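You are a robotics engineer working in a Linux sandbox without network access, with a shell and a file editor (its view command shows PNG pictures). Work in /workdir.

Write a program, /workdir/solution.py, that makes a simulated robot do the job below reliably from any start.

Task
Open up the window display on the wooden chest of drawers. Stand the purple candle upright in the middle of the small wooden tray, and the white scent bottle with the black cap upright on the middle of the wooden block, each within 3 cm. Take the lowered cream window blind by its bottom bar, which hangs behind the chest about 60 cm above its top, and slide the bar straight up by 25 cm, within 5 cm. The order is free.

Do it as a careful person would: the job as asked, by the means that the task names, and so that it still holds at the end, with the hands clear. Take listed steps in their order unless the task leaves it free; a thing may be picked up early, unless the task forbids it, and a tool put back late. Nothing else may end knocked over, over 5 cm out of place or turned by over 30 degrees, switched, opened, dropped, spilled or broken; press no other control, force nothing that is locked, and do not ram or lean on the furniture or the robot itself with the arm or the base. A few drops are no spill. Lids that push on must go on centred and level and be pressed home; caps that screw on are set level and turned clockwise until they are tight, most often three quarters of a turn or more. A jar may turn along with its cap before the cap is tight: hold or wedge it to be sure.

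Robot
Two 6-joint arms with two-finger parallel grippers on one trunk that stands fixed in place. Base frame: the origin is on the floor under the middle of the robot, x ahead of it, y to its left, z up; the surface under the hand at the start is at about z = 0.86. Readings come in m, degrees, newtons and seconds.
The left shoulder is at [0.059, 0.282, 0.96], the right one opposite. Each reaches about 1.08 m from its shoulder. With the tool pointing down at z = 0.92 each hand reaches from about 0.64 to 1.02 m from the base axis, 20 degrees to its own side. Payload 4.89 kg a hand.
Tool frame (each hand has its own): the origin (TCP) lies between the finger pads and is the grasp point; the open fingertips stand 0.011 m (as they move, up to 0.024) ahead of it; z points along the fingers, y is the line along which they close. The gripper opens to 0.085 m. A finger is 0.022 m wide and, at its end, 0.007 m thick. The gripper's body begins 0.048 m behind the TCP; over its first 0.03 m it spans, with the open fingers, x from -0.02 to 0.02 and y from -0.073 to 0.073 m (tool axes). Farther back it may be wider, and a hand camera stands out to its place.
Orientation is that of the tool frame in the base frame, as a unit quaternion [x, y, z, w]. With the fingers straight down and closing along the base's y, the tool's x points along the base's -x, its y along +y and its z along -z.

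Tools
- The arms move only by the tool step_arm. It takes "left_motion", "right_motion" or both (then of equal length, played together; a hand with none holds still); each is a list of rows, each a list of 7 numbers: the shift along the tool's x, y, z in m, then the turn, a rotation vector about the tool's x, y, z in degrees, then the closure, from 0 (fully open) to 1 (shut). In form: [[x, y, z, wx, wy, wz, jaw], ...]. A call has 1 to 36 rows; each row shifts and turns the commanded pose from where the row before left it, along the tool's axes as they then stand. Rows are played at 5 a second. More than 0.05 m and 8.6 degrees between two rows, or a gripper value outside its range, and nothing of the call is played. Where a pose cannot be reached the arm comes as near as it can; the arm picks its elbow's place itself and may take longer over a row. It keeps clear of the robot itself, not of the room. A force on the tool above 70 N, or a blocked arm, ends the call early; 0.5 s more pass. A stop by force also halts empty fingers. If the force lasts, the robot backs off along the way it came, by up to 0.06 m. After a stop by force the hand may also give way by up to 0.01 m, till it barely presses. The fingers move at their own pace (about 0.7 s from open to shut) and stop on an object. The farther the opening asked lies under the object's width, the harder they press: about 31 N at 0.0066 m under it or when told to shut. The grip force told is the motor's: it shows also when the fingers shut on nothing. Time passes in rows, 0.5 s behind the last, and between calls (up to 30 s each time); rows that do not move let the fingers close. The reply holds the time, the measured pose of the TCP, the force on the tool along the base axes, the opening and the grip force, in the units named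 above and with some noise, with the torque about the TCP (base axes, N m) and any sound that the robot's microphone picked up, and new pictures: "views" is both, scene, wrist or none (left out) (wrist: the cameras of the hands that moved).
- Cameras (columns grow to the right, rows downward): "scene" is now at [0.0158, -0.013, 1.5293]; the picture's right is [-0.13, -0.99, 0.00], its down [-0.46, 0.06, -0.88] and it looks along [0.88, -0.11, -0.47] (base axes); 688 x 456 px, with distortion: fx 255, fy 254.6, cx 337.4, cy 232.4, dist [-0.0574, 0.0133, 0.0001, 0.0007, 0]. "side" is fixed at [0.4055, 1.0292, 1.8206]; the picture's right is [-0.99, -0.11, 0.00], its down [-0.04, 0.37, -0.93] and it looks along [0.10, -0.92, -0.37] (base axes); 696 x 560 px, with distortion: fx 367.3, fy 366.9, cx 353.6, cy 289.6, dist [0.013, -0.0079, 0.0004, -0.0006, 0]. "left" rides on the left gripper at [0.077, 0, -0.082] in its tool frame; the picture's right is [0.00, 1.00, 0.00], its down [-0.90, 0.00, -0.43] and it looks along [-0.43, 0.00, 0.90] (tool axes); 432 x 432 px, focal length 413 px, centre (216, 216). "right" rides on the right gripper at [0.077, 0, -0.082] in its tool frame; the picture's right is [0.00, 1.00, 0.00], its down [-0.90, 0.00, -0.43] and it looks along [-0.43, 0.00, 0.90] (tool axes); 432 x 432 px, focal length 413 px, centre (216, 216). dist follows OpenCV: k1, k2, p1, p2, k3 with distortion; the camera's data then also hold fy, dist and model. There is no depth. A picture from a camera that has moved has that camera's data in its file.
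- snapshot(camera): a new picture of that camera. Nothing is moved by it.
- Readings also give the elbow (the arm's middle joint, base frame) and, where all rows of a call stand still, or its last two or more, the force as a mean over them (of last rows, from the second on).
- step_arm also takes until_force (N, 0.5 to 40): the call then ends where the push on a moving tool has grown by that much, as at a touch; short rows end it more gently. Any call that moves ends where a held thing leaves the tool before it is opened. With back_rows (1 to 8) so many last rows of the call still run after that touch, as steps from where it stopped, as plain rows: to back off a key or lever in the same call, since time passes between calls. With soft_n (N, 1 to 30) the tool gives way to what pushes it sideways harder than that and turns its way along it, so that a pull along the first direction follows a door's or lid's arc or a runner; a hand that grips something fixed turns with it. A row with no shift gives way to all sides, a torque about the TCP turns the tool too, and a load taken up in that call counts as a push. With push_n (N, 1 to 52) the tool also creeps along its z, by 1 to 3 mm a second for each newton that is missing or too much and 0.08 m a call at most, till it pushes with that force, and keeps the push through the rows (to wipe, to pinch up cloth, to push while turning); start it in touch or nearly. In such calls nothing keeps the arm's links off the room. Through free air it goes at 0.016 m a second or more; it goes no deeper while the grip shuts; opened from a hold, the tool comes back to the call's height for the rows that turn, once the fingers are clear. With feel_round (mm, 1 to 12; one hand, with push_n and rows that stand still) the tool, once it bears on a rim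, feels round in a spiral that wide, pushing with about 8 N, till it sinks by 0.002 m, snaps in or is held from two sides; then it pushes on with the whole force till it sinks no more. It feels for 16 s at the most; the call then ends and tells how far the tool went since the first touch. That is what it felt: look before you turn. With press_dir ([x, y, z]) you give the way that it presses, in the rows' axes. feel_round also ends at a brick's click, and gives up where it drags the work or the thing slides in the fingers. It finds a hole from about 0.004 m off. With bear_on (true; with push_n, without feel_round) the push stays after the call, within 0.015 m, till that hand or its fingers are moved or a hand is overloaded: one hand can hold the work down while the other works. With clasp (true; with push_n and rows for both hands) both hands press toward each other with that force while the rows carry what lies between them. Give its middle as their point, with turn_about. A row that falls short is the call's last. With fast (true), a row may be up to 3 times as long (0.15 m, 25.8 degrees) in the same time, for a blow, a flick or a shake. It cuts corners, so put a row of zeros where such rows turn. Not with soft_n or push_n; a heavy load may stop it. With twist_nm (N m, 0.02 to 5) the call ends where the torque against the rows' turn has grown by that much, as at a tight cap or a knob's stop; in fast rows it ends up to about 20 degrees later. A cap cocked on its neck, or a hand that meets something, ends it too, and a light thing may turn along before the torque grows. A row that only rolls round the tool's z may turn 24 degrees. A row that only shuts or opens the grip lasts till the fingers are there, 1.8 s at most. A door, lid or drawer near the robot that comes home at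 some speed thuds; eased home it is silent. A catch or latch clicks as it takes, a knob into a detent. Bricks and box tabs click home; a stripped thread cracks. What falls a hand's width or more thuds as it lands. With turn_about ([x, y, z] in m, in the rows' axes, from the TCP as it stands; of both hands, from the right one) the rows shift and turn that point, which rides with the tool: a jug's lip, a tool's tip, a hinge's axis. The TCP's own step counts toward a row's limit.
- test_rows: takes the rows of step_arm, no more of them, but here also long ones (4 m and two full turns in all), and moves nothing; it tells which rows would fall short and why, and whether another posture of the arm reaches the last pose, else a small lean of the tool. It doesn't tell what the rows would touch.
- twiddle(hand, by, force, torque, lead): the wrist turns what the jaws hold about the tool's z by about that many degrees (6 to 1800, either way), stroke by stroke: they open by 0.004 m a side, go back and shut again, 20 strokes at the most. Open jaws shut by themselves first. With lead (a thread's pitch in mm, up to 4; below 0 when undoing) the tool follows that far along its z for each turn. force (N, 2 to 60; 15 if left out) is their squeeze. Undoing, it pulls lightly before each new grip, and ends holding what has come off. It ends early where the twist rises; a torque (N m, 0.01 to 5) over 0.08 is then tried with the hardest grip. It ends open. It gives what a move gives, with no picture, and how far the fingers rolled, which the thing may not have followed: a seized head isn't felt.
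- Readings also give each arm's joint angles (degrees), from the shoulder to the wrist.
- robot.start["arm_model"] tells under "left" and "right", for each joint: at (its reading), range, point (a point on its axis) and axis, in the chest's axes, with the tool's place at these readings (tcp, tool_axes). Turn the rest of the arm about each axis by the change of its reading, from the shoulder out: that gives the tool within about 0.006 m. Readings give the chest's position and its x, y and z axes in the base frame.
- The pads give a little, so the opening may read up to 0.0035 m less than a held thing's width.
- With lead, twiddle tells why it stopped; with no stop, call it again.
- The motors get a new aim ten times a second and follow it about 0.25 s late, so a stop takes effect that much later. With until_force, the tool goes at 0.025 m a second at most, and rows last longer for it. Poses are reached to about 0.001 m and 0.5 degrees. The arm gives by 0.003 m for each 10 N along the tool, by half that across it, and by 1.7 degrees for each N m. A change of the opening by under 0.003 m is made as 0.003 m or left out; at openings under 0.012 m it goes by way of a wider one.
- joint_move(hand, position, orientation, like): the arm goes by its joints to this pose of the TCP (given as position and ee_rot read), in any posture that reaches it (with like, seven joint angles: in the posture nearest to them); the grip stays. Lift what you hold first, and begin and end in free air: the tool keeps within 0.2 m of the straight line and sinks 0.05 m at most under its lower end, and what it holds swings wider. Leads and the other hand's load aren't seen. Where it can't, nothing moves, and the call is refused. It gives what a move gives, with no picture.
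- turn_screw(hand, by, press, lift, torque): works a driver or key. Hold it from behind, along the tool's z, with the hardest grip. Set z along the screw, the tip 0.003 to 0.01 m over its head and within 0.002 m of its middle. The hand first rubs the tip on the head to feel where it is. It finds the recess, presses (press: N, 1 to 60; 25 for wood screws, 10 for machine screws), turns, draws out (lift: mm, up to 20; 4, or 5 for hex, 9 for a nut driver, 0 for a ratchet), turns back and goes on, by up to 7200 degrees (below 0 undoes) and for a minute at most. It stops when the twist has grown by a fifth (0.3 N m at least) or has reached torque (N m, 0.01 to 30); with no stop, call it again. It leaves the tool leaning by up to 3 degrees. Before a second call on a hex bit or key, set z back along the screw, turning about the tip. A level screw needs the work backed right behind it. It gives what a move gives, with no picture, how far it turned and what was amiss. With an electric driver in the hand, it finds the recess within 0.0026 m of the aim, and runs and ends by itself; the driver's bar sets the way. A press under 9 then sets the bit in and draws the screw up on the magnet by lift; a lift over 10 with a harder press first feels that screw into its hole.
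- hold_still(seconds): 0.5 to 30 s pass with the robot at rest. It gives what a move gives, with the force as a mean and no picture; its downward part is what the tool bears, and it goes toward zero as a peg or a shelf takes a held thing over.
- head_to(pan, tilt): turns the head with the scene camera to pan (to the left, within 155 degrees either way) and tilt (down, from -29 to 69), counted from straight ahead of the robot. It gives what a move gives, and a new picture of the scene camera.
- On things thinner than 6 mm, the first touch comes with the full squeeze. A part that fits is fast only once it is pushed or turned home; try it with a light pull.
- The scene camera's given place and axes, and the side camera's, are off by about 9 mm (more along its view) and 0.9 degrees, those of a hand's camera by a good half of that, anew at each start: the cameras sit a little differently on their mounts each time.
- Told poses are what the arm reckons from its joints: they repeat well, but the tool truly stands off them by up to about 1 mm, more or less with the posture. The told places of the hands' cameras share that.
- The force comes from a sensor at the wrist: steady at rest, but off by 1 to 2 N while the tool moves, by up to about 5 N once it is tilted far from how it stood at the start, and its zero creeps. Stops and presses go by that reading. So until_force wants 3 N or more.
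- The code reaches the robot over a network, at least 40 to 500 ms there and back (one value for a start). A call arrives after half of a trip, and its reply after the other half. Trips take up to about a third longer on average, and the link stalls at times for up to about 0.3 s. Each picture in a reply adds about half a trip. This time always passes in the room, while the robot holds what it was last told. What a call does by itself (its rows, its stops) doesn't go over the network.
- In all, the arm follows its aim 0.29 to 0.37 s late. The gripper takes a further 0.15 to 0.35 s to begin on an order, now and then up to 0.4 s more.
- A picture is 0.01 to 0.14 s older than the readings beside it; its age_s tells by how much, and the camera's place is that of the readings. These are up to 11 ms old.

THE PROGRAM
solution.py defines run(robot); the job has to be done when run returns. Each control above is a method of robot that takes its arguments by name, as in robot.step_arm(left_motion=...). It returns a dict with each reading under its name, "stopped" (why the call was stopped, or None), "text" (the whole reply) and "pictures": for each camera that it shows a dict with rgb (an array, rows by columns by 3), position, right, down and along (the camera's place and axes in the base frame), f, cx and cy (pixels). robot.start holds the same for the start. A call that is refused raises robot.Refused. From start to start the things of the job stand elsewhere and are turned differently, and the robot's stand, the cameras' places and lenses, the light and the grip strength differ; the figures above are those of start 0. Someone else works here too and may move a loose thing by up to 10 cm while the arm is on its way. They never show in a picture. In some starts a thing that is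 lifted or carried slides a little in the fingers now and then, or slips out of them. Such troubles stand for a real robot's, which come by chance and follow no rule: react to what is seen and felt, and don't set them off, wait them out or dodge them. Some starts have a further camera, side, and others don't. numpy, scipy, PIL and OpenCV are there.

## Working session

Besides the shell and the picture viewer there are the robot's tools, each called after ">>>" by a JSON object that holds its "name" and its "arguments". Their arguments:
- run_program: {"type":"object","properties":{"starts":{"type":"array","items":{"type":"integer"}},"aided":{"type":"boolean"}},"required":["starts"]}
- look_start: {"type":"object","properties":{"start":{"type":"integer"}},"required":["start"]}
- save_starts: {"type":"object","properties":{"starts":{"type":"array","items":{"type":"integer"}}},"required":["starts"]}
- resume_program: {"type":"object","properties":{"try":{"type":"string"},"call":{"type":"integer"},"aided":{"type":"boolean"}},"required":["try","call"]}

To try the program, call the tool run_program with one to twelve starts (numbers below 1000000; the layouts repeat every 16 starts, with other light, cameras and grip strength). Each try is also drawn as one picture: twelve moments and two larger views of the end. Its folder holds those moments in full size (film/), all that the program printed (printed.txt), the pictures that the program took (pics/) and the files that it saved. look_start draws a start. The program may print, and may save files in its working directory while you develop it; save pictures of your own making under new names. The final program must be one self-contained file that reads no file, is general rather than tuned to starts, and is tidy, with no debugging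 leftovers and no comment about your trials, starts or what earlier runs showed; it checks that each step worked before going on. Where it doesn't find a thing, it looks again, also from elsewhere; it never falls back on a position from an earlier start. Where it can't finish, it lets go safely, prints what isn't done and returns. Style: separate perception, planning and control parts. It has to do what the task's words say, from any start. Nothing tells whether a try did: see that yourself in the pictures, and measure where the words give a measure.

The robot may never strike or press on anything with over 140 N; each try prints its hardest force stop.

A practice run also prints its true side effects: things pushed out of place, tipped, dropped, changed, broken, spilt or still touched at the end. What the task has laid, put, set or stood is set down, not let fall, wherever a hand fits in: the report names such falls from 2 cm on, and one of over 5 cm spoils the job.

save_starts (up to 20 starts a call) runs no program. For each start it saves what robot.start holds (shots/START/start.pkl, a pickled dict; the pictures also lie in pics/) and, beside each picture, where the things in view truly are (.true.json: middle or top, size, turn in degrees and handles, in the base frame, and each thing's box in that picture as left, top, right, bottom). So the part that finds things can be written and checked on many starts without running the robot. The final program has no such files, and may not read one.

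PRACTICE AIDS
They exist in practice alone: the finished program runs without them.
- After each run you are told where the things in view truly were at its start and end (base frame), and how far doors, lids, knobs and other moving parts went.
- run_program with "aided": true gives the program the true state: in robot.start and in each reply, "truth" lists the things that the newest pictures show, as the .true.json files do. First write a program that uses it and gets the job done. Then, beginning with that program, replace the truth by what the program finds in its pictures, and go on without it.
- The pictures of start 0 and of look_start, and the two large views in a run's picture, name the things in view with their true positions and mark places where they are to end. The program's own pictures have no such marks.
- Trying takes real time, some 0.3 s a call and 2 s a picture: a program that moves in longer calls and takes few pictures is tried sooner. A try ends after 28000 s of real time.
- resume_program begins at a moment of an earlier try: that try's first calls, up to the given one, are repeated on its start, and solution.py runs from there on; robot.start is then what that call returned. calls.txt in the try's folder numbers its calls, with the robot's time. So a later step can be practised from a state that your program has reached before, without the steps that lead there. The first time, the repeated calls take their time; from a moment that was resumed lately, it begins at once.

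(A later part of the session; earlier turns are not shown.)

View /tmp/m0.png

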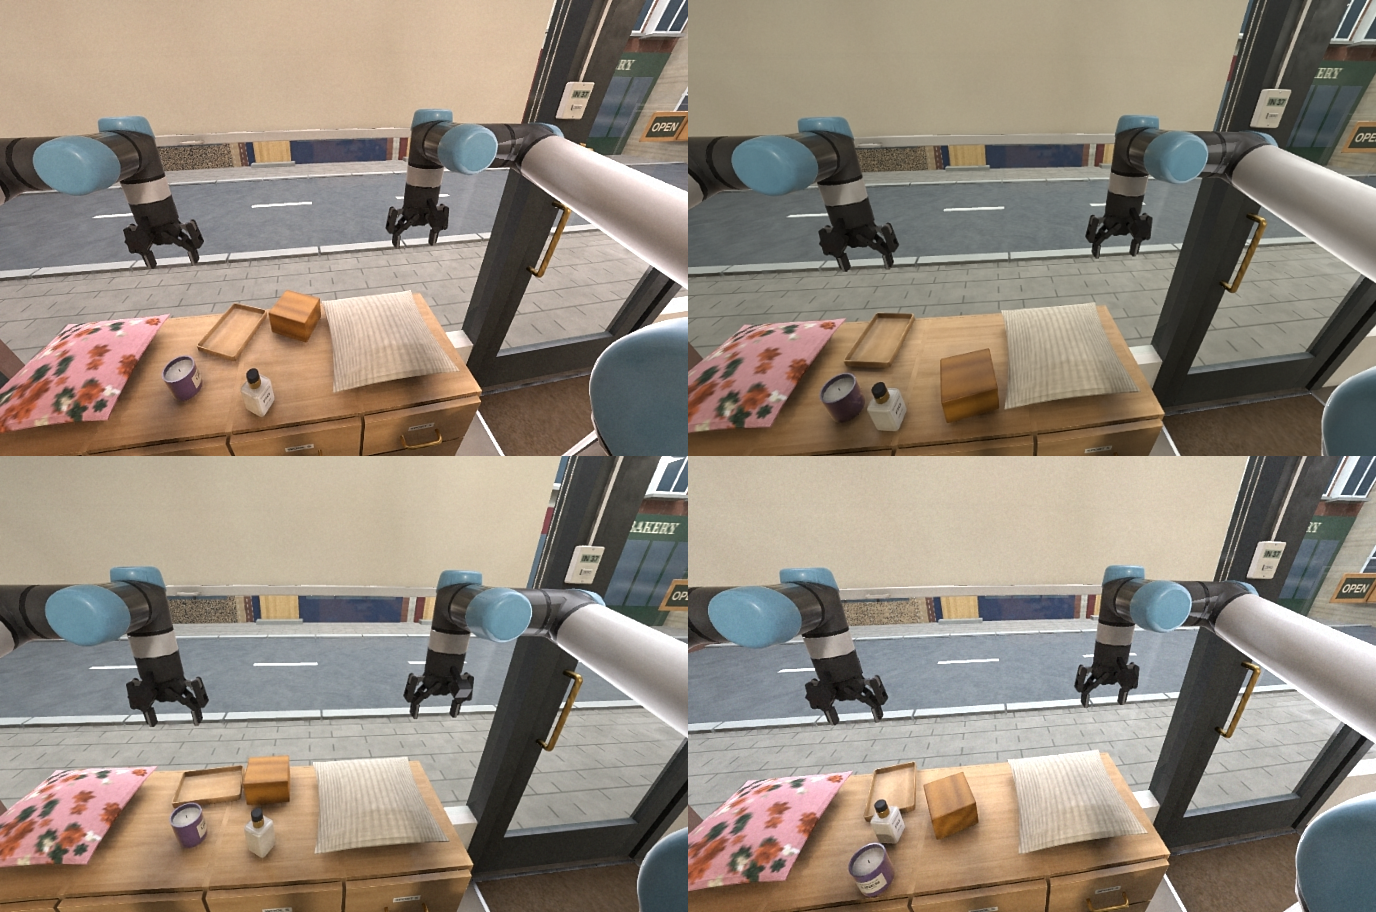

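View /tmp/m1.png

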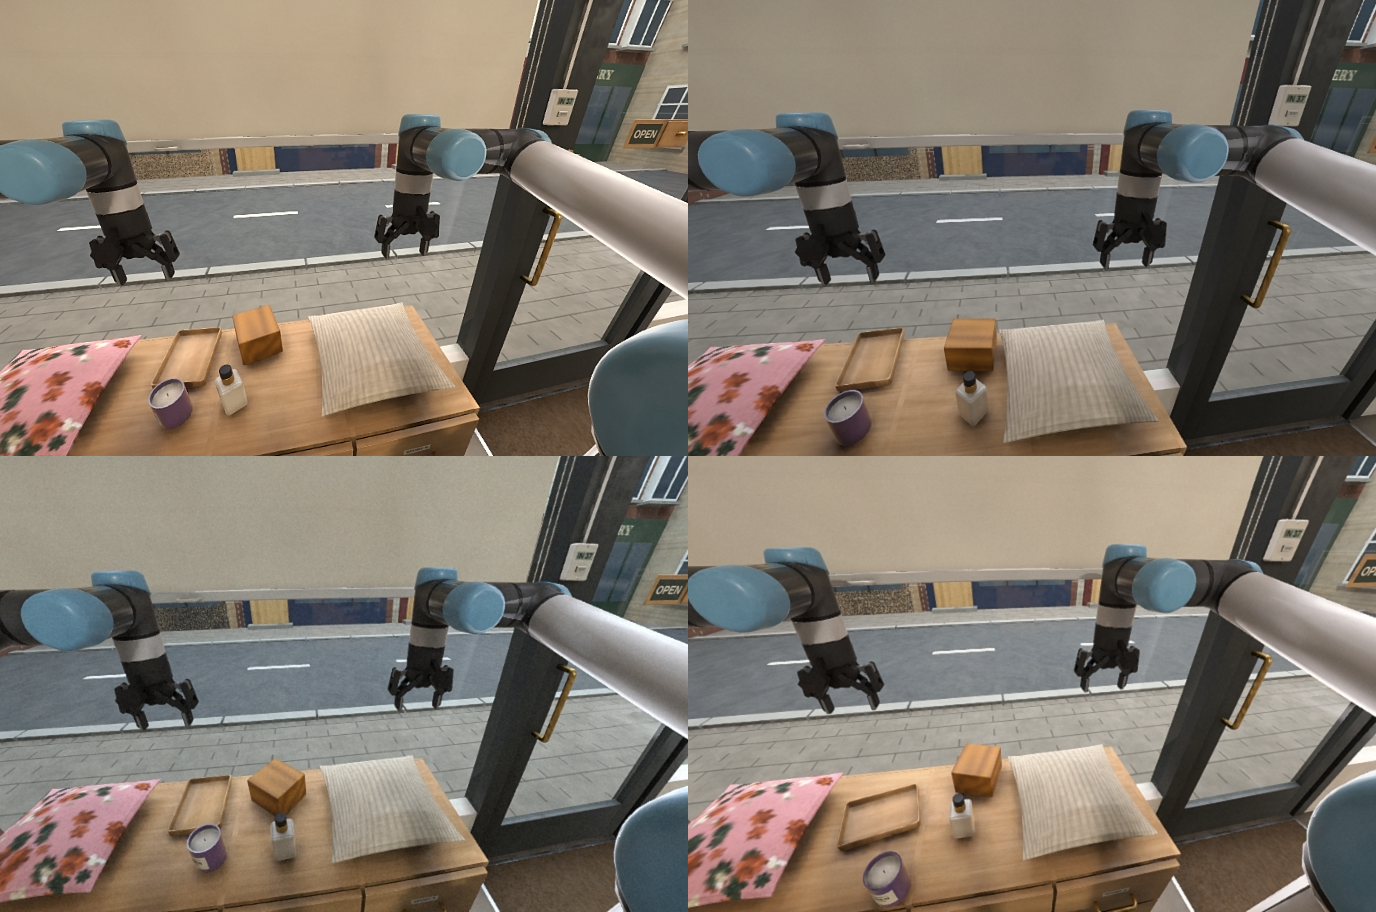

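View /tmp/m2.png

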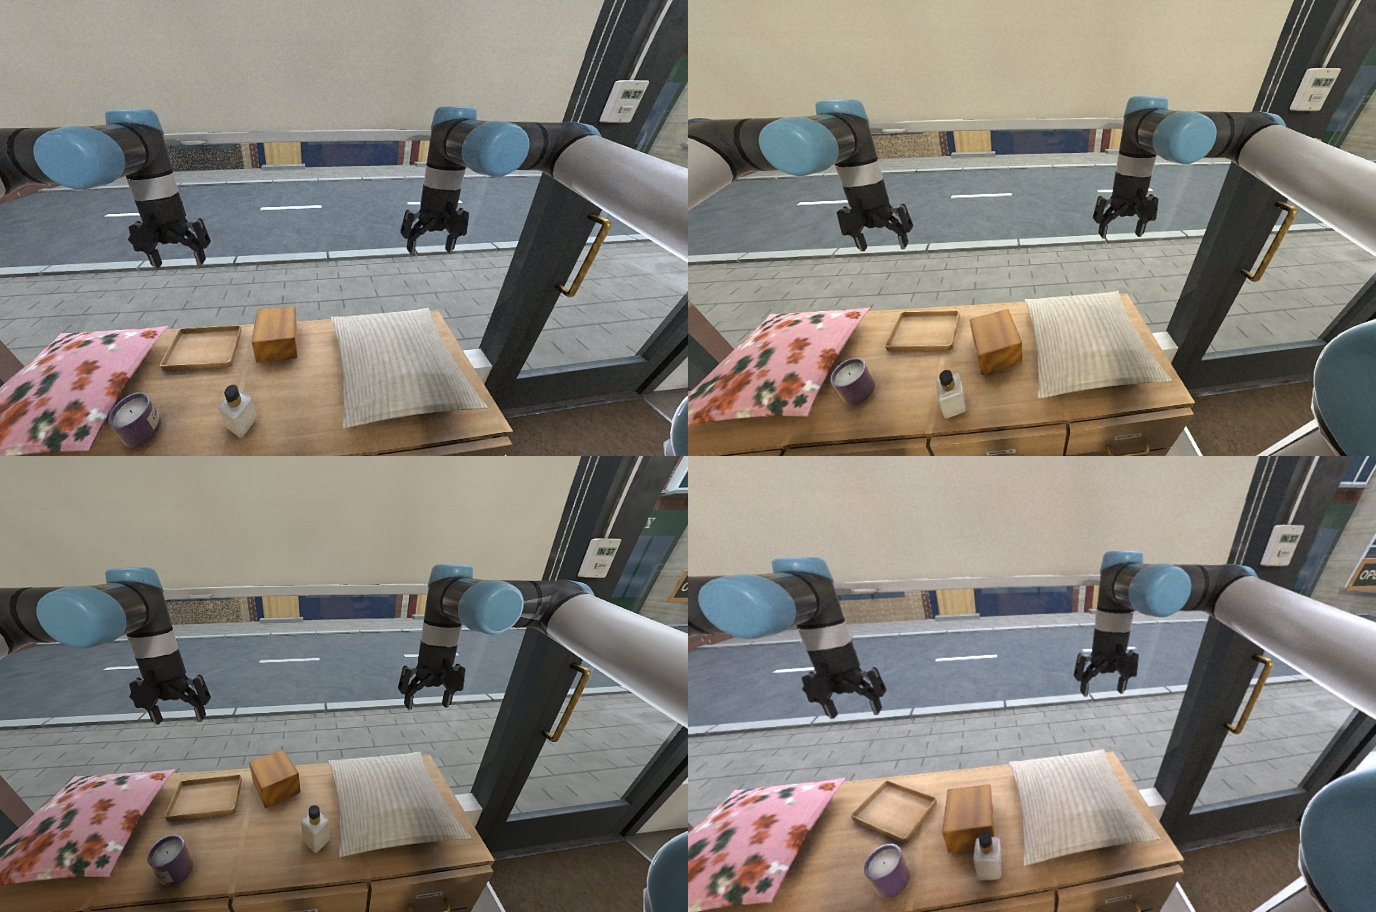

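View /tmp/m3.png

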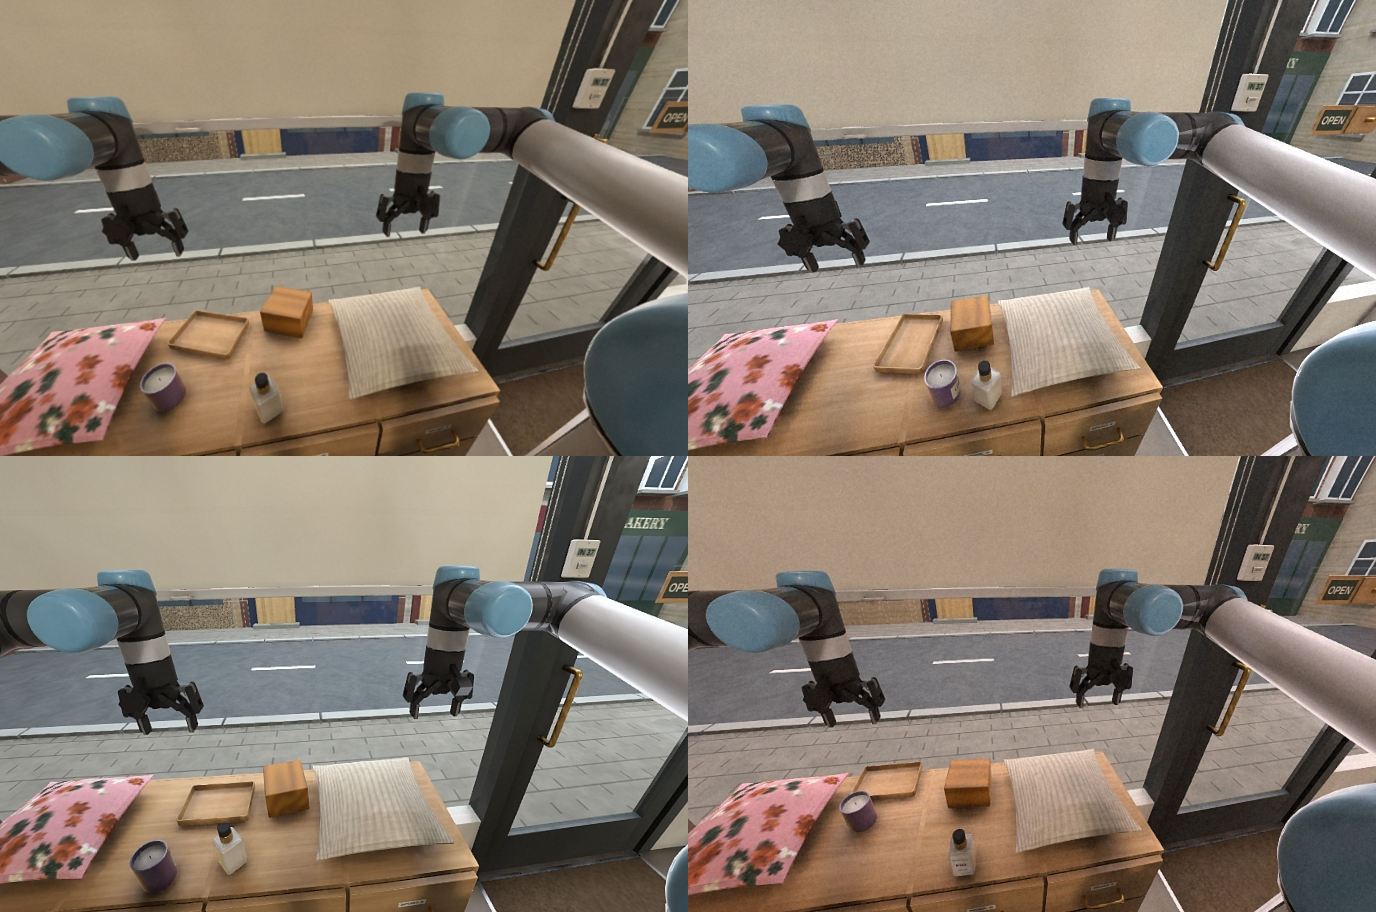

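```bash
cd /workdir; python3 -c "
import pickle,cv2,numpy as np
r=[]
for s in [2,4,8,13]:
    im=pickle.load(open(f'shots/{s}/start.pkl','rb'))['pictures']['scene']['rgb']
    r.append(cv2.resize(im[110:160,130:300],None,fx=6,fy=6,interpolation=cv2.INTER_CUBIC))
cv2.imwrite('/tmp/z.png',np.vstack(r)[...,::-1])
r=[]
for s in range(12):
    r.append(cv2.resize(pickle.load(open(f'shots/{s}/start.pkl','rb'))['pictures']['left']['rgb'],(340,340)))
cv2.imwrite('/tmp/z2.png',np.vstack([np.hstack(r[i*4:i*4+4]) for i in range(3)])[...,::-1])
"
```

```text
(no output)
```

View /tmp/z.png

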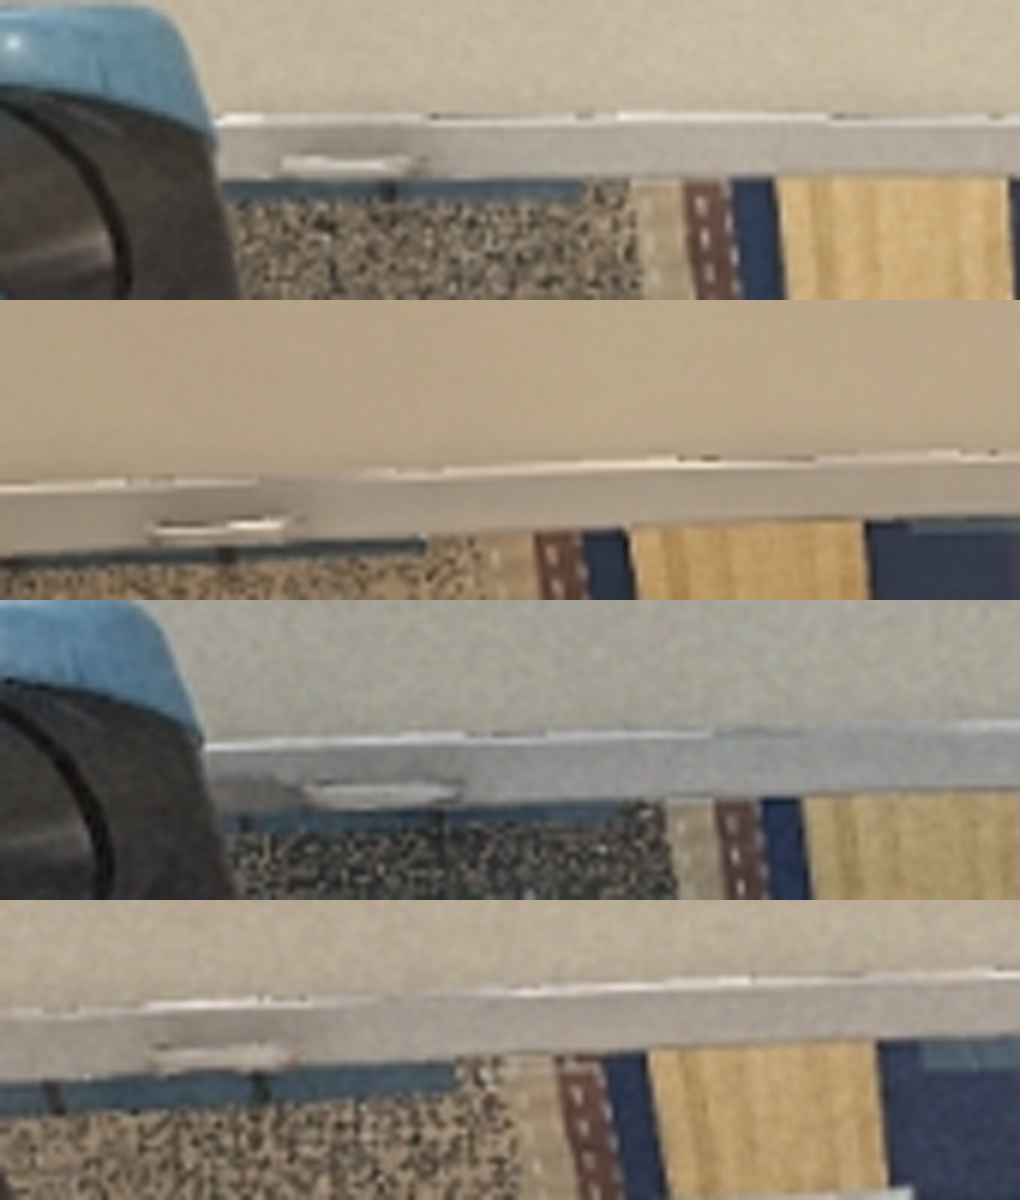

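View /tmp/z2.png

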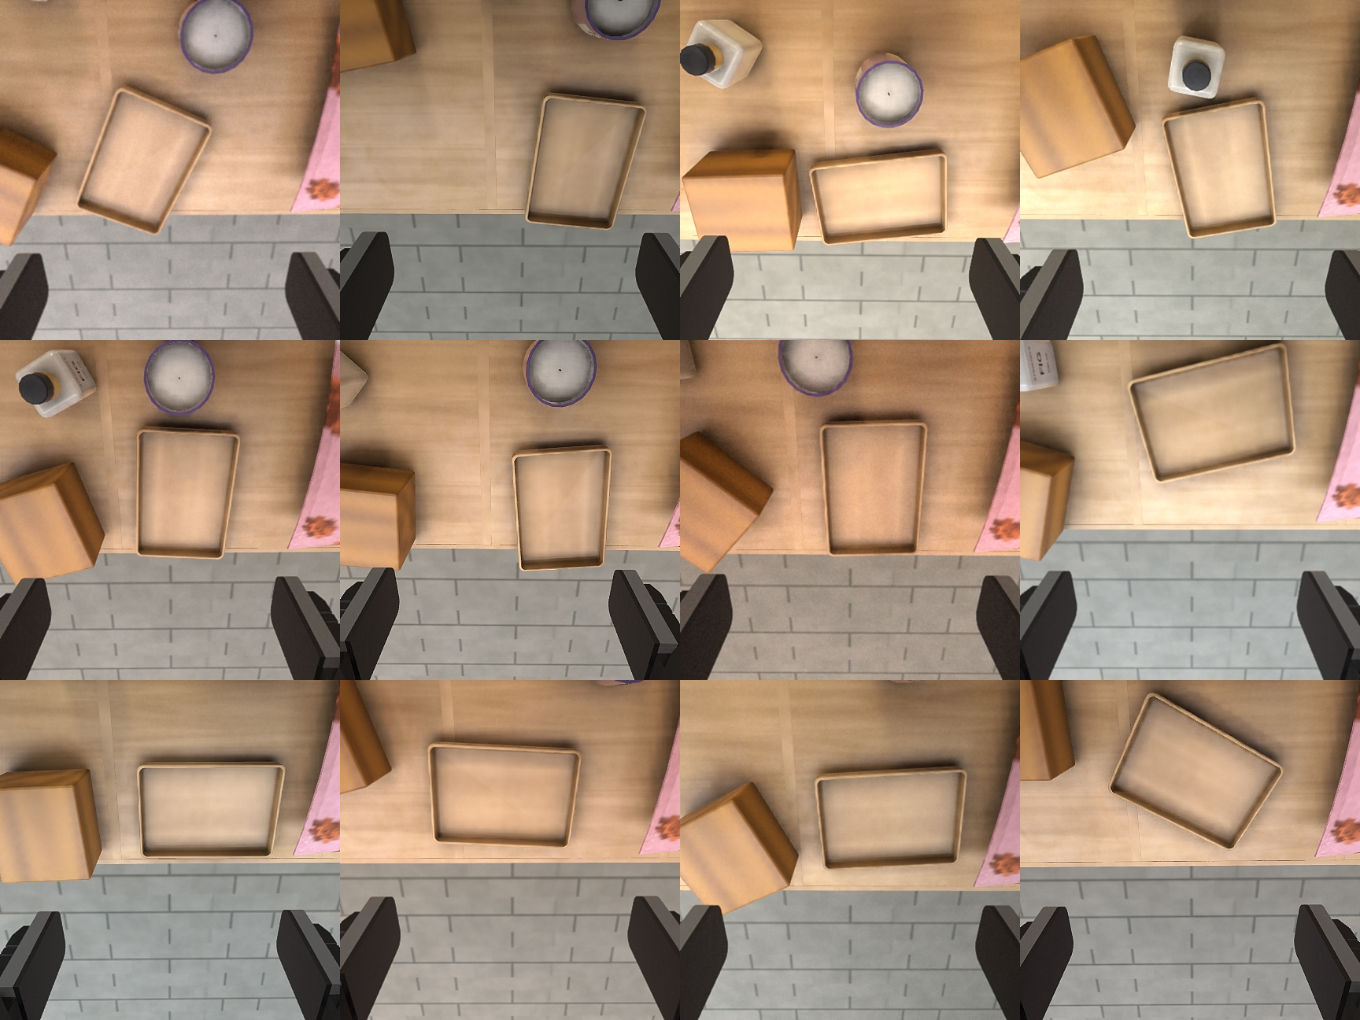

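```bash
mkdir -p /workdir/dev; cd /workdir; cat > dev/lib0.py <<'E'
import numpy as np, pickle
from scipy.spatial.transform import Rotation as Rot
DOWN=np.array([[-1.,0,0],[0,1,0],[0,0,-1]])
def rz(d): return Rot.from_euler('z',d,degrees=True).as_matrix()
def ry(d): return Rot.from_euler('y',d,degrees=True).as_matrix()
def rx(d): return Rot.from_euler('x',d,degrees=True).as_matrix()
class Arm:
    def __init__(s,robot,hand='left'):
        s.robot=robot; s.hand=hand; s.r=robot.start; s.jaw=0; s.log=[]
    @property
    def p(s): return np.array(s.r[s.hand+'_position'])
    @property
    def R(s): return Rot.from_quat(s.r[s.hand+'_ee_rot']).as_matrix()
    def rows(s,p,R,step=0.04,turn=8):
        p0,R0=s.p,s.R; p=np.array(p,float)
        rv=Rot.from_matrix(R0.T@R).as_rotvec()
        n=int(max(1,np.ceil(np.linalg.norm(p-p0)/step),np.ceil(np.degrees(np.linalg.norm(rv))/turn)))
        out=[]
        for i in range(n):
            Ri=R0@Rot.from_rotvec(rv*i/n).as_matrix()
            out.append([*(Ri.T@(p-p0)/n),*np.degrees(rv/n),s.jaw])
        return [[float(v) for v in r] for r in out]
    def play(s,rows,**k):
        for i in range(0,len(rows),36):
            s.r=s.robot.step_arm(**{s.hand+'_motion':rows[i:i+36]},**k)
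            if s.r['stopped']: break
        h=s.hand
        print('t',s.r['clock'],s.r[h+'_position'],'F',s.r[h+'_ft_force'],'M',s.r[h+'_moment'],'w',s.r[h+'_width'],s.r[h+'_finger_force'],'q',s.r[h+'_joint angles'],s.r['stopped'])
        return s.r
    def go(s,p,R=None,step=0.04,**k):
        return s.play(s.rows(p,s.R if R is None else R,step),**k)
    def grip(s,j):
        s.jaw=j; return s.play([[0,0,0,0,0,0,j]])
    def snap(s,cam=None,tag=''):
        r=s.robot.snapshot(camera=cam or s.hand)
        s.log.append(dict(tag=tag,cam=cam or s.hand,pic=r['pictures'][cam or s.hand],r={k:v for k,v in s.r.items() if k!='pictures'},truth=r.get('truth')))
        return r
    def save(s): pickle.dump(s.log,open('log.pkl','wb'))
E
cat dev/lib0.py > solution.py; cat >> solution.py <<'E'
def run(robot):
    a=Arm(robot)
    T={t['name']:t for t in robot.start['truth']} if isinstance(robot.start['truth'],list) else robot.start['truth']
    print(robot.start['truth'])
    h=np.array(T['right window blind bar']['handles'][0])
    for p in [(0.316,0.238,0.92),(0.33,0.45,0.92),(0.3,0.0,0.94),(0.7,0,1.05),(0.3,0.2,1.35)]:
        for yaw in (0,90,-90,180):
            r=robot.test_rows(left_motion=a.rows(p,rz(yaw)@DOWN,1,200))
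            print(p,yaw,r['text'][:400])
    a.go((0.36,0.2,1.35),DOWN); r=a.snap(); print(r['text']); print(r.keys()); a.snap('scene')
    F=ry(-90)@DOWN
    a.go((0.42,0.25,1.42),F); a.snap(); a.snap('scene'); a.snap('side')
    a.go(h+(-0.1,0,0.05),F); a.snap()
    G=rx(90)@F
    a.go(h+(-0.15,0,0.0),F)
    a.go(h+(-0.15,0,0.0),G); a.snap(); a.snap('side')
    a.go(h+(-0.06,0,0.0),G); a.snap()
    a.go(h+(-0.06,0,0.04),G); a.snap()
    a.go(h+(-0.06,0,-0.04),G); a.snap()
    a.go(h+(-0.06,0.08,0.0),G); a.snap()
    a.go(h+(-0.06,0,0),G)
    a.go(h,G,until_force=5); a.snap(); a.snap('scene');a.snap('side')
    r=a.grip(1); print(r['text']); a.snap()
    for i in range(5):
        a.go(a.p+(0,0,0.05),G,step=0.01)
    a.snap(); a.snap('scene')
    a.grip(0.5)
    a.go(a.p-(0.1,0,0),G); a.snap(); r=a.snap('scene'); print(r['truth'])
    a.save()
E
```

```text
(no output)
```

>>> {"name": "run_program", "arguments": {"starts": [0], "aided": true}}

```text
start 0: the program ran to its end; ended at 58 s after 59 calls; force stops 0; side effects: none; picture: runs/002_start0/film.png
truly, at the start (base frame, m): scented candle middle [0.454, 0.333, 0.902], turned 16.0 degrees; day report tray middle [0.636, 0.242, 0.872], turned 156.0 degrees; sealed scent bottle middle [0.385, 0.129, 0.925], turned -32.0 degrees; wooden riser block middle [0.641, 0.035, 0.905], turned -118.0 degrees; right window blind bar middle [0.719, 0.25, 1.485], slid to 0.0 (shut 0.0, open 0.875); scatter cushion middle [0.518, -0.219, 0.918]
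truly, at the end (base frame, m): scented candle middle [0.454, 0.333, 0.902], turned 16.0 degrees; day report tray middle [0.636, 0.242, 0.872], turned 156.0 degrees; sealed scent bottle middle [0.385, 0.129, 0.925], turned -32.0 degrees; wooden riser block middle [0.641, 0.035, 0.905], turned -118.0 degrees; right window blind bar middle [0.719, 0.25, 1.734], slid to 0.2493 (shut 0.0, open 0.875); scatter cushion middle [0.518, -0.219, 0.918]
truly, parts that move: right window blind bar slides from 0 (shut) to 875 (open) mm: 0 at the start, 0 to 249.3 on the way, 249.3 at the end
.0, 92.9, 183.8, 94.6, -89.8]
left_elbow: [0.0671, 0.4119, 1.385]
right_position: [0.5122, -0.2828, 1.2293]
right_ee_rot: [0.0, 1.0, 0.0, 0.0]
right_ft_force: [0.4, 0.3, 0.2]
right_mean force: [0.47, 0.39, 0.14]
right_moment: [-0.04, 0.06, -0.01]
right_width: 0.0852
right_finger_force: 0.0
right_joint angles: [0.4, -3.9, 0.0, 81.0, 77.2, 90.0, 0.4]
right_elbow: [0.0309, -0.4131, 1.384]
left joints allow a turn about the tool's z of: [80.0, -260.0]
chest position: [-0.0, -0.0001, 0.9598]
chest axes: [[1.0, 0.0, 0.0001], [0.0, 1.0, 0.0], [-0.0001, 0.0, 1.0]]
head pan, tilt: [-7.3, 27.8]
t 43.5 [0.6874, 0.2503, 1.5069] F [-3.0, -3.9, 1.3] M [0.12, 0.47, 0.32] w 0.0076 30.7 q [5.1, 1.0, 0.0, 85.7, 176.6, 94.8, -89.9] None
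t 45.7 [0.6874, 0.2504, 1.5568] F [-4.2, -4.1, 1.5] M [0.11, 0.35, 0.58] w 0.0076 30.5 q [5.2, 1.8, 0.0, 77.6, 169.5, 95.1, -89.9] None
t 47.9 [0.6874, 0.2507, 1.6068] F [-3.3, -4.4, 1.6] M [0.11, 0.24, 0.65] w 0.0076 30.3 q [5.4, 3.7, 0.0, 68.2, 162.1, 95.7, -90.0] None
t 50.1 [0.6875, 0.2505, 1.657] F [-2.1, -1.6, 1.2] M [0.03, 0.31, 0.58] w 0.0076 30.8 q [5.5, 6.6, 0.0, 57.0, 153.8, 95.9, -90.0] None
t 52.3 [0.6873, 0.2504, 1.7061] F [-3.2, -1.3, 0.8] M [0.08, 0.26, 0.74] w 0.0076 31.3 q [5.4, 11.1, 0.0, 43.0, 144.0, 95.8, -90.0] None
t 55.3 [0.6873, 0.2496, 1.7067] F [-2.9, -5.1, 2.2] M [0.05, 0.24, 0.71] w 0.042 0.1 q [5.2, 11.0, 0.0, 43.2, 144.2, 94.9, -90.0] None
t 56.9 [0.588, 0.2502, 1.707] F [-1.9, -4.7, 2.6] M [0.07, 0.31, 0.66] w 0.042 0.0 q [6.8, -2.6, 0.0, 58.1, 145.6, 96.5, -90.0] None
[{'name': 'scented candle', 'centre': [0.454, 0.333, 0.902], 'size': [0.076, 0.074, 0.085], 'yaw': 16.0, 'tilt': 0, 'foot_top_z': [0.86, 0.945]}, {'name': 'day report tray', 'centre': [0.636, 0.242, 0.872], 'size': [0.2, 0.14, 0.025], 'yaw': 156.0, 'tilt': 0, 'foot_top_z': [0.86, 0.885]}, {'name': 'sealed scent bottle', 'centre': [0.385, 0.129, 0.925], 'size': [0.055, 0.055, 0.13], 'yaw': -32.0, 'tilt': 0, 'foot_top_z': [0.86, 0.99]}, {'name': 'wooden riser block', 'centre': [0.641, 0.035, 0.905], 'size': [0.13, 0.12, 0.09], 'yaw': -118.0, 'tilt': 0, 'foot_top_z': [0.86, 0.95]}, {'name': 'right window blind bar', 'centre': [0.719, 0.25, 1.734], 'handles': [[0.688, 0.25, 1.707]], 'moves': 'slides', 'axis': [0.0, 0.0, 1.0], 'now': 0.2493, 'shut_open': [0.0, 0.875]}, {'name': 'scatter cushion', 'centre': [0.518, -0.219, 0.918], 'corners': [[0.37, -0.062, 0.918], [0.362, -0.368, 0.923], [0.672, -0.376, 0.918], [0.68, -0.07, 0.913]], 'top_z': 0.979}]
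```

```bash
cd /workdir; ls runs/002_start0 runs/002_start0/pics; cut -c1-330 runs/002_start0/printed.txt | head -90; cat > dev/mont.py <<'E'
import sys,cv2,numpy as np,glob
def mont(ims,cols=4,w=340,out='/tmp/m.png',labels=None):
    t=[]
    for k,i in enumerate(ims):
        s=min(w/i.shape[1],w/i.shape[0]); j=cv2.resize(i,None,fx=s,fy=s,interpolation=cv2.INTER_AREA if s<1 else cv2.INTER_CUBIC)
        if j.ndim==2: j=np.dstack([j]*3)
        c=np.zeros((w,w,3),np.uint8); c[:j.shape[0],:j.shape[1]]=j[:w,:w]
        if labels: cv2.putText(c,str(labels[k]),(3,14),0,0.45,(0,255,255),1)
        t.append(c)
    while len(t)%cols: t.append(np.zeros((w,w,3),np.uint8))
    cv2.imwrite(out,np.vstack([np.hstack(t[i:i+cols]) for i in range(0,len(t),cols)]))
if __name__=='__main__':
    f=sys.argv[3:]
    mont([cv2.imread(x) for x in f],int(sys.argv[1]),int(sys.argv[2]),labels=[x.split('/')[-1] for x in f])
E
python3 dev/mont.py 4 400 runs/002_start0/pics/*left.png
```

```text
runs/002_start0:
calls.txt
film
film.png
log.pkl
pics
printed.txt
solution.py

runs/002_start0/pics:
000_left.json
000_left.png
000_right.json
000_right.png
000_scene.json
000_scene.png
000_side.json
000_side.png
023_left.json
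023_left.png
024_scene.json
024_scene.png
026_left.json
026_left.png
027_scene.json
027_scene.png
028_side.json
028_side.png
030_left.json
030_left.png
034_left.json
034_left.png
035_side.json
035_side.png
037_left.json
037_left.png
039_left.json
039_left.png
042_left.json
042_left.png
044_left.json
044_left.png
048_left.json
048_left.png
049_scene.json
049_scene.png
050_side.json
050_side.png
052_left.json
052_left.png
060_left.json
060_left.png
061_scene.json
061_scene.png
064_left.json
064_left.png
065_scene.json
065_scene.png
[{'name': 'scented candle', 'centre': [0.454, 0.333, 0.902], 'size': [0.076, 0.074, 0.085], 'yaw': 16.0, 'tilt': 0, 'foot_top_z': [0.86, 0.945]}, {'name': 'day report tray', 'centre': [0.636, 0.242, 0.872], 'size': [0.2, 0.14, 0.025], 'yaw': 156.0, 'tilt': 0, 'foot_top_z': [0.86, 0.885]}, {'name': 'sealed scent bottle', 'centre'
(0.316, 0.238, 0.92) 0 every row is in reach
(0.316, 0.238, 0.92) 90 every row is in reach
(0.316, 0.238, 0.92) -90 every row is in reach
(0.316, 0.238, 0.92) 180 every row is in reach
(0.33, 0.45, 0.92) 0 every row is in reach
(0.33, 0.45, 0.92) 90 every row is in reach
(0.33, 0.45, 0.92) -90 every row is in reach
(0.33, 0.45, 0.92) 180 left hand would fall short: row 1 (row 1: joint 6 at its end (1 is at the shoulder); short by 0.068 m and 31.0 degrees; another posture of the arm reaches the last pose)
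(0.3, 0.0, 0.94) 0 every row is in reach
(0.3, 0.0, 0.94) 90 every row is in reach
(0.3, 0.0, 0.94) -90 every row is in reach
(0.3, 0.0, 0.94) 180 every row is in reach
(0.7, 0, 1.05) 0 every row is in reach
(0.7, 0, 1.05) 90 every row is in reach
(0.7, 0, 1.05) -90 every row is in reach
(0.7, 0, 1.05) 180 every row is in reach
(0.3, 0.2, 1.35) 0 every row is in reach
(0.3, 0.2, 1.35) 90 every row is in reach
(0.3, 0.2, 1.35) -90 every row is in reach
(0.3, 0.2, 1.35) 180 every row is in reach
t 9.1 [0.36, 0.2, 1.3496] F [0.0, 0.1, -0.4] M [-0.01, 0.01, -0.01] w 0.0852 0.0 q [15.2, -11.1, 0.0, 68.0, 57.1, 90.1, 15.2] None
taken
dict_keys(['stopped', 'text', 'taken', 'truth', 'pictures'])
t 13.5 [0.4195, 0.2508, 1.4201] F [-3.4, -4.6, 2.9] M [0.05, 0.32, 0.64] w 0.0852 0.0 q [15.2, -33.4, 0.0, 122.5, 178.7, 105.6, 0.3] None
t 17.3 [0.5885, 0.2486, 1.5081] F [-3.0, -4.6, 2.6] M [0.03, 0.29, 0.63] w 0.0852 0.1 q [7.2, -11.6, 0.0, 96.8, 175.1, 97.1, -0.3] None
t 19.2 [0.5388, 0.25, 1.4574] F [-2.4, -4.3, 3.2] M [0.03, 0.4, 0.6] w 0.0852 0.0 q [8.2, -18.3, 0.0, 109.3, 181.3, 98.1, 0.2] None
t 22.6 [0.5373, 0.2502, 1.458] F [-2.7, -4.6, 2.7] M [0.04, 0.31, 0.65] w 0.0852 0.0 q [8.2, -18.5, 0.0, 109.2, 180.7, 98.2, -90.4] None
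t 25.2 [0.6278, 0.2503, 1.4573] F [-3.3, -4.8, 3.1] M [0.04, 0.38, 0.66] w 0.0852 0.0 q [6.1, -6.7, 0.0, 100.2, 183.5, 96.1, -89.8] None
t 27.2 [0.6283, 0.2502, 1.4979] F [-3.3, -4.6, 2.2] M [0.05, 0.26, 0.64] w 0.0852 0.0 q [6.2, -6.6, 0.0, 94.3, 177.6, 96.2, -90.2] None
t 29.1 [0.6273, 0.2492, 1.4183] F [-2.4, -4.0, 3.1] M [0.04, 0.39, 0.57] w 0.0852 0.0 q [6.3, -6.0, 0.0, 105.5, 189.5, 96.4, -89.7] None
t 31.4 [0.6282, 0.3303, 1.4587] F [-2.8, -5.1, 2.6] M [0.04, 0.29, 0.7] w 0.0852 0.1 q [-7.9, -11.0, 0.0, 103.7, 182.6, 82.1, -90.2] None
t 33.6 [0.6282, 0.2495, 1.4577] F [-2.8, -3.8, 3.2] M [0.05, 0.4, 0.53] w 0.0852 0.0 q [6.4, -6.5, 0.0, 100.1, 183.6, 96.6, -90.2] None
t 36.9 [0.6879, 0.2504, 1.4577] F [-2.8, -5.0, 3.3] M [0.05, 0.41, 0.68] w 0.0852 0.1 q [5.0, 1.0, 0.0, 92.9, 183.7, 94.6, -89.7] None
t 40.9 [0.6876, 0.2504, 1.4582] F [-4.0, -4.9, 5.7] M [0.11, 0.21, 0.71] w 0.0076 30.8 q [5.0, 1.0, 0.0, 92.9, 183.8, 94.6, -89.8] None
clock: 40.9
left_position: [0.6876, 0.2504, 1.4582]
left_ee_rot: [0.501, 0.5, 0.497, 0.502]
left_ft_force: [-4.0, -4.9, 5.7]
left_mean force: [-3.14, -4.74, 3.82]
left_moment: [0.11, 0.21, 0.71]
left_width: 0.0076
left_finger_force: 30.8
left_joint angles: [5.0, 1.0, 0.0, 92.9, 183.8, 94.6, -89.8]
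left_elbow: [0.0671, 0.4119, 1.385]
right_position: [0.5122, -0.2828, 1.2293]
right_ee_rot: [0.0, 1.0, 0.0, 0.0]
right_ft_force: [0.4, 0.3, 0.2]
right_mean force: [0.47, 0.39, 0.14]
right_moment: [-0.04, 0.06, -0.01]
right_width: 0.0852
right_finger_force: 0.0
right_joint angles: [0.4, -3.9, 0.0, 81.0, 77.2, 90.0, 0.4]
right_elbow: [0.0309, -0.4131, 1.384]
left joints allow a turn about the tool's z of: [80.0, -260.0]
chest position: [-0.0, -0.0001, 0.9598]
chest axes: [[1.0, 0.0, 0.0001], [0.0, 1.0, 0.0], [-0.0001, 0.0, 1.0]]
head pan, tilt: [-7.3, 27.8]
t 43.5 [0.6874, 0.2503, 1.5069] F [-3.0, -3.9, 1.3] M [0.12, 0.47, 0.32] w 0.0076 30.7 q [5.1, 1.0, 0.0, 85.7, 176.6, 94.8, -89.9] None
t 45.7 [0.6874, 0.2504, 1.5568] F [-4.2, -4.1, 1.5] M [0.11, 0.35, 0.58] w 0.0076 30.5 q [5.2, 1.8, 0.0, 77.6, 169.5, 95.1, -89.9] None
t 47.9 [0.6874, 0.2507, 1.6068] F [-3.3, -4.4, 1.6] M [0.11, 0.24, 0.65] w 0.0076 30.3 q [5.4, 3.7, 0.0, 68.2, 162.1, 95.7, -90.0] None
t 50.1 [0.6875, 0.2505, 1.657] F [-2.1, -1.6, 1.2] M [0.03, 0.31, 0.58] w 0.0076 30.8 q [5.5, 6.6, 0.0, 57.0, 153.8, 95.9, -90.0] None
t 52.3 [0.6873, 0.2504, 1.7061] F [-3.2, -1.3, 0.8] M [0.08, 0.26, 0.74] w 0.0076 31.3 q [5.4, 11.1, 0.0, 43.0, 144.0, 95.8, -90.0] None
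t 55.3 [0.6873, 0.2496, 1.7067] F [-2.9, -5.1, 2.2] M [0.05, 0.24, 0.71] w 0.042 0.1 q [5.2, 11.0, 0.0, 43.2, 144.2, 94.9, -90.0] None
t 56.9 [0.588, 0.2502, 1.707] F [-1.9, -4.7, 2.6] M [0.07, 0.31, 0.66] w 0.042 0.0 q [6.8, -2.6, 0.0, 58.1, 145.6, 96.5, -90.0] None
[{'name': 'scented candle', 'centre': [0.454, 0.333, 0.902], 'size': [0.076, 0.074, 0.085], 'yaw': 16.0, 'tilt': 0, 'foot_top_z': [0.86, 0.945]}, {'name': 'day report tray', 'centre': [0.636, 0.242, 0.872], 'size': [0.2, 0.14, 0.025], 'yaw': 156.0, 'tilt': 0, 'foot_top_z': [0.86, 0.885]}, {'name': 'sealed scent bottle', 'centre'
```

View /tmp/m.png

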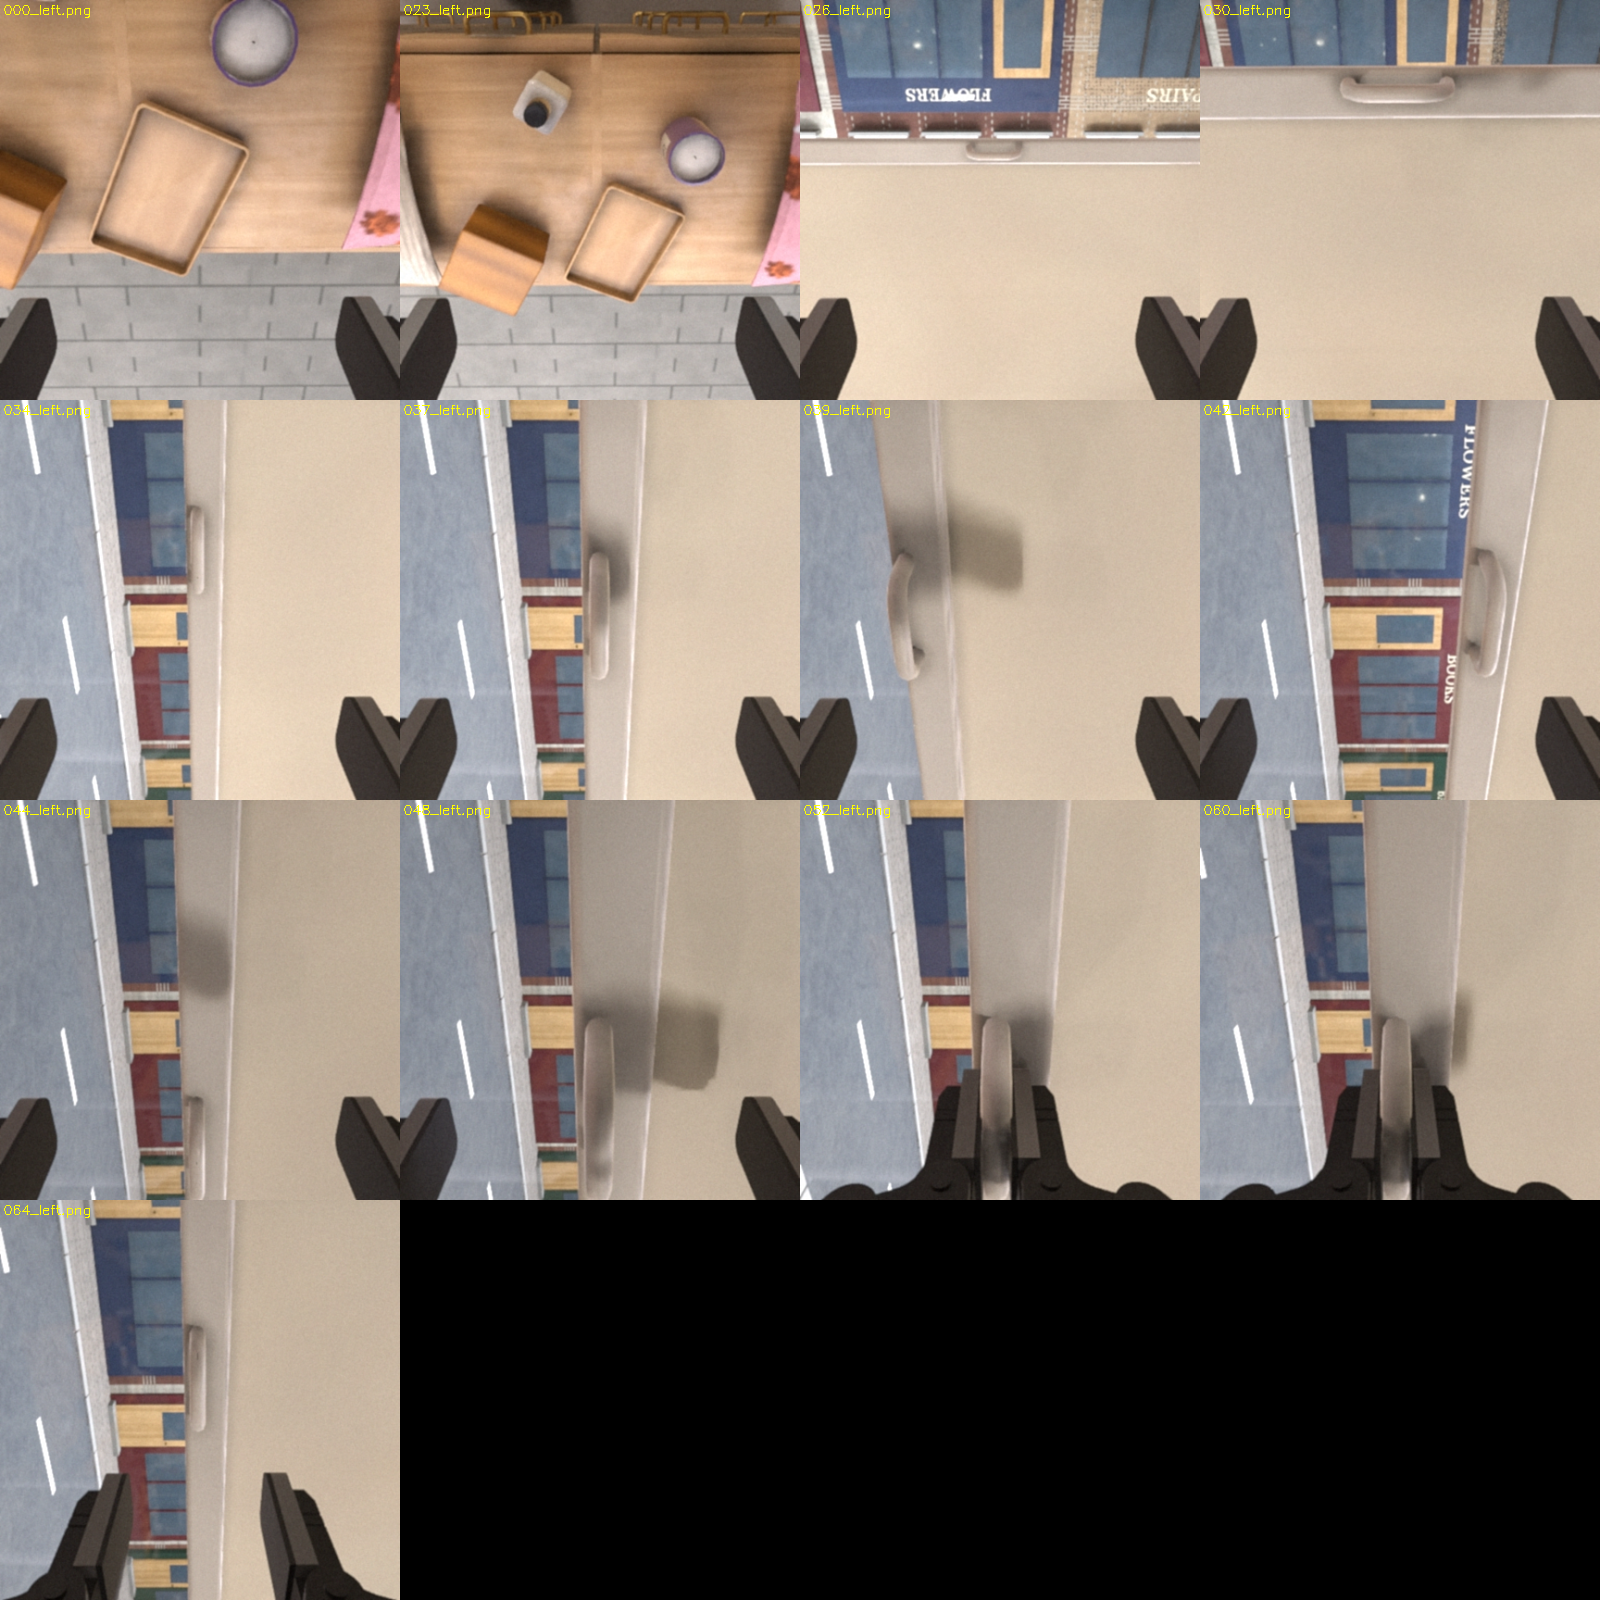

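```bash
cd /workdir; cat dev/lib0.py > solution.py; cat >> solution.py <<'E'
def run(robot):
    a=Arm(robot)
    T={}
    def upd(r):
        for t in r['truth']: T[t['name']]=t
    upd(robot.start)
    def snap(cam=None,tag=''):
        r=a.snap(cam,tag); upd(r); a.log[-1]['T']=dict(T)
    h=np.array(T['right window blind bar']['handles'][0])
    a.go((0.36,0.2,1.35),DOWN); snap(tag='over')
    F=ry(-90)@DOWN
    a.go((0.42,0.25,1.40),F); snap(tag='barF')
    a.go((0.42,0.25,1.54),F); snap(tag='barF')
    a.go(h+(-0.12,0,0.0),F); snap(tag='barN')
    a.go(h+(-0.12,0,0.10),F); snap(tag='barN')
    G=rx(90)@F
    a.go(h+(-0.12,0,0.0),G)
    a.go(h+(-0.07,0,0.0),G); snap(tag='barG')
    a.go(h+(-0.07,0,0.04),G); snap(tag='barG')
    a.go(h+(-0.07,0,0),G)
    a.jaw=0.5
    a.go(h,G,until_force=5)
    a.grip(1); snap(tag='barHeld')
    a.go(a.p+(0,0,0.25),G,step=0.015)
    a.grip(0.5)
    a.go(a.p-(0.1,0,0),G)
    a.jaw=0
    a.go((0.45,0.25,1.6),F); snap(tag='barUp')
    a.go((0.42,0.25,1.42),F)
    a.go((0.36,0.2,1.35),DOWN); snap(tag='over'); snap('scene','scene')
    for name,tg,gz,top in (('sealed scent bottle','wooden riser block',0.95,0.95),('scented candle','day report tray',0.92,0.867)):
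        o=T[name]; c=np.array(o['centre']); t=np.array(T[tg]['centre'])
        a.go((t[0]-0.1,t[1],1.2),DOWN); snap(tag='target')
        yaw=(o['yaw']+45)%90-45 if 'bottle' in name else (0 if c[1]<0.37 else 80)
        R=rz(yaw)@DOWN
        a.go((c[0],c[1],1.15),R); snap(tag='hover')
        c=np.array(T[name]['centre'])
        a.go((c[0],c[1],o['foot_top_z'][1]+0.04),R); snap(tag='close')
        c=np.array(T[name]['centre'])
        a.go((c[0],c[1],a.p[2]),R)
        a.go((c[0],c[1],gz),R,until_force=6); snap(tag='around')
        a.grip(1); snap(tag='held')
        z=gz+0.145
        r=a.go((c[0],c[1],z),R,step=0.02)
        if not r['stopped']:
            snap(tag='lifted')
            t=np.array(T[tg]['centre'])
            r=a.go((t[0],t[1],z),DOWN,step=0.02)
        if r['stopped']:
            print('STOPPED',r['text']); snap(tag='slip'); snap('scene','slip'); a.grip(0); a.go(a.p+(0,0,0.1)); a.go((0.36,0.2,1.35),DOWN); snap(tag='over'); continue
        snap(tag='above'); snap('scene','above')
        t=np.array(T[tg]['centre'])
        a.go((t[0],t[1],z),DOWN,step=0.02)
        a.go((t[0],t[1],gz-0.86+top+0.025),DOWN,step=0.02)
        a.go((t[0],t[1],gz-0.86+top-0.01),DOWN,step=0.004,until_force=4)
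        a.grip(0)
        a.go(a.p+(0,0,0.1)); snap(tag='placed')
        a.go((0.36,0.2,1.35),DOWN); snap(tag='over')
    snap('scene','end')
    a.save()
E
```

```text
(no output)
```

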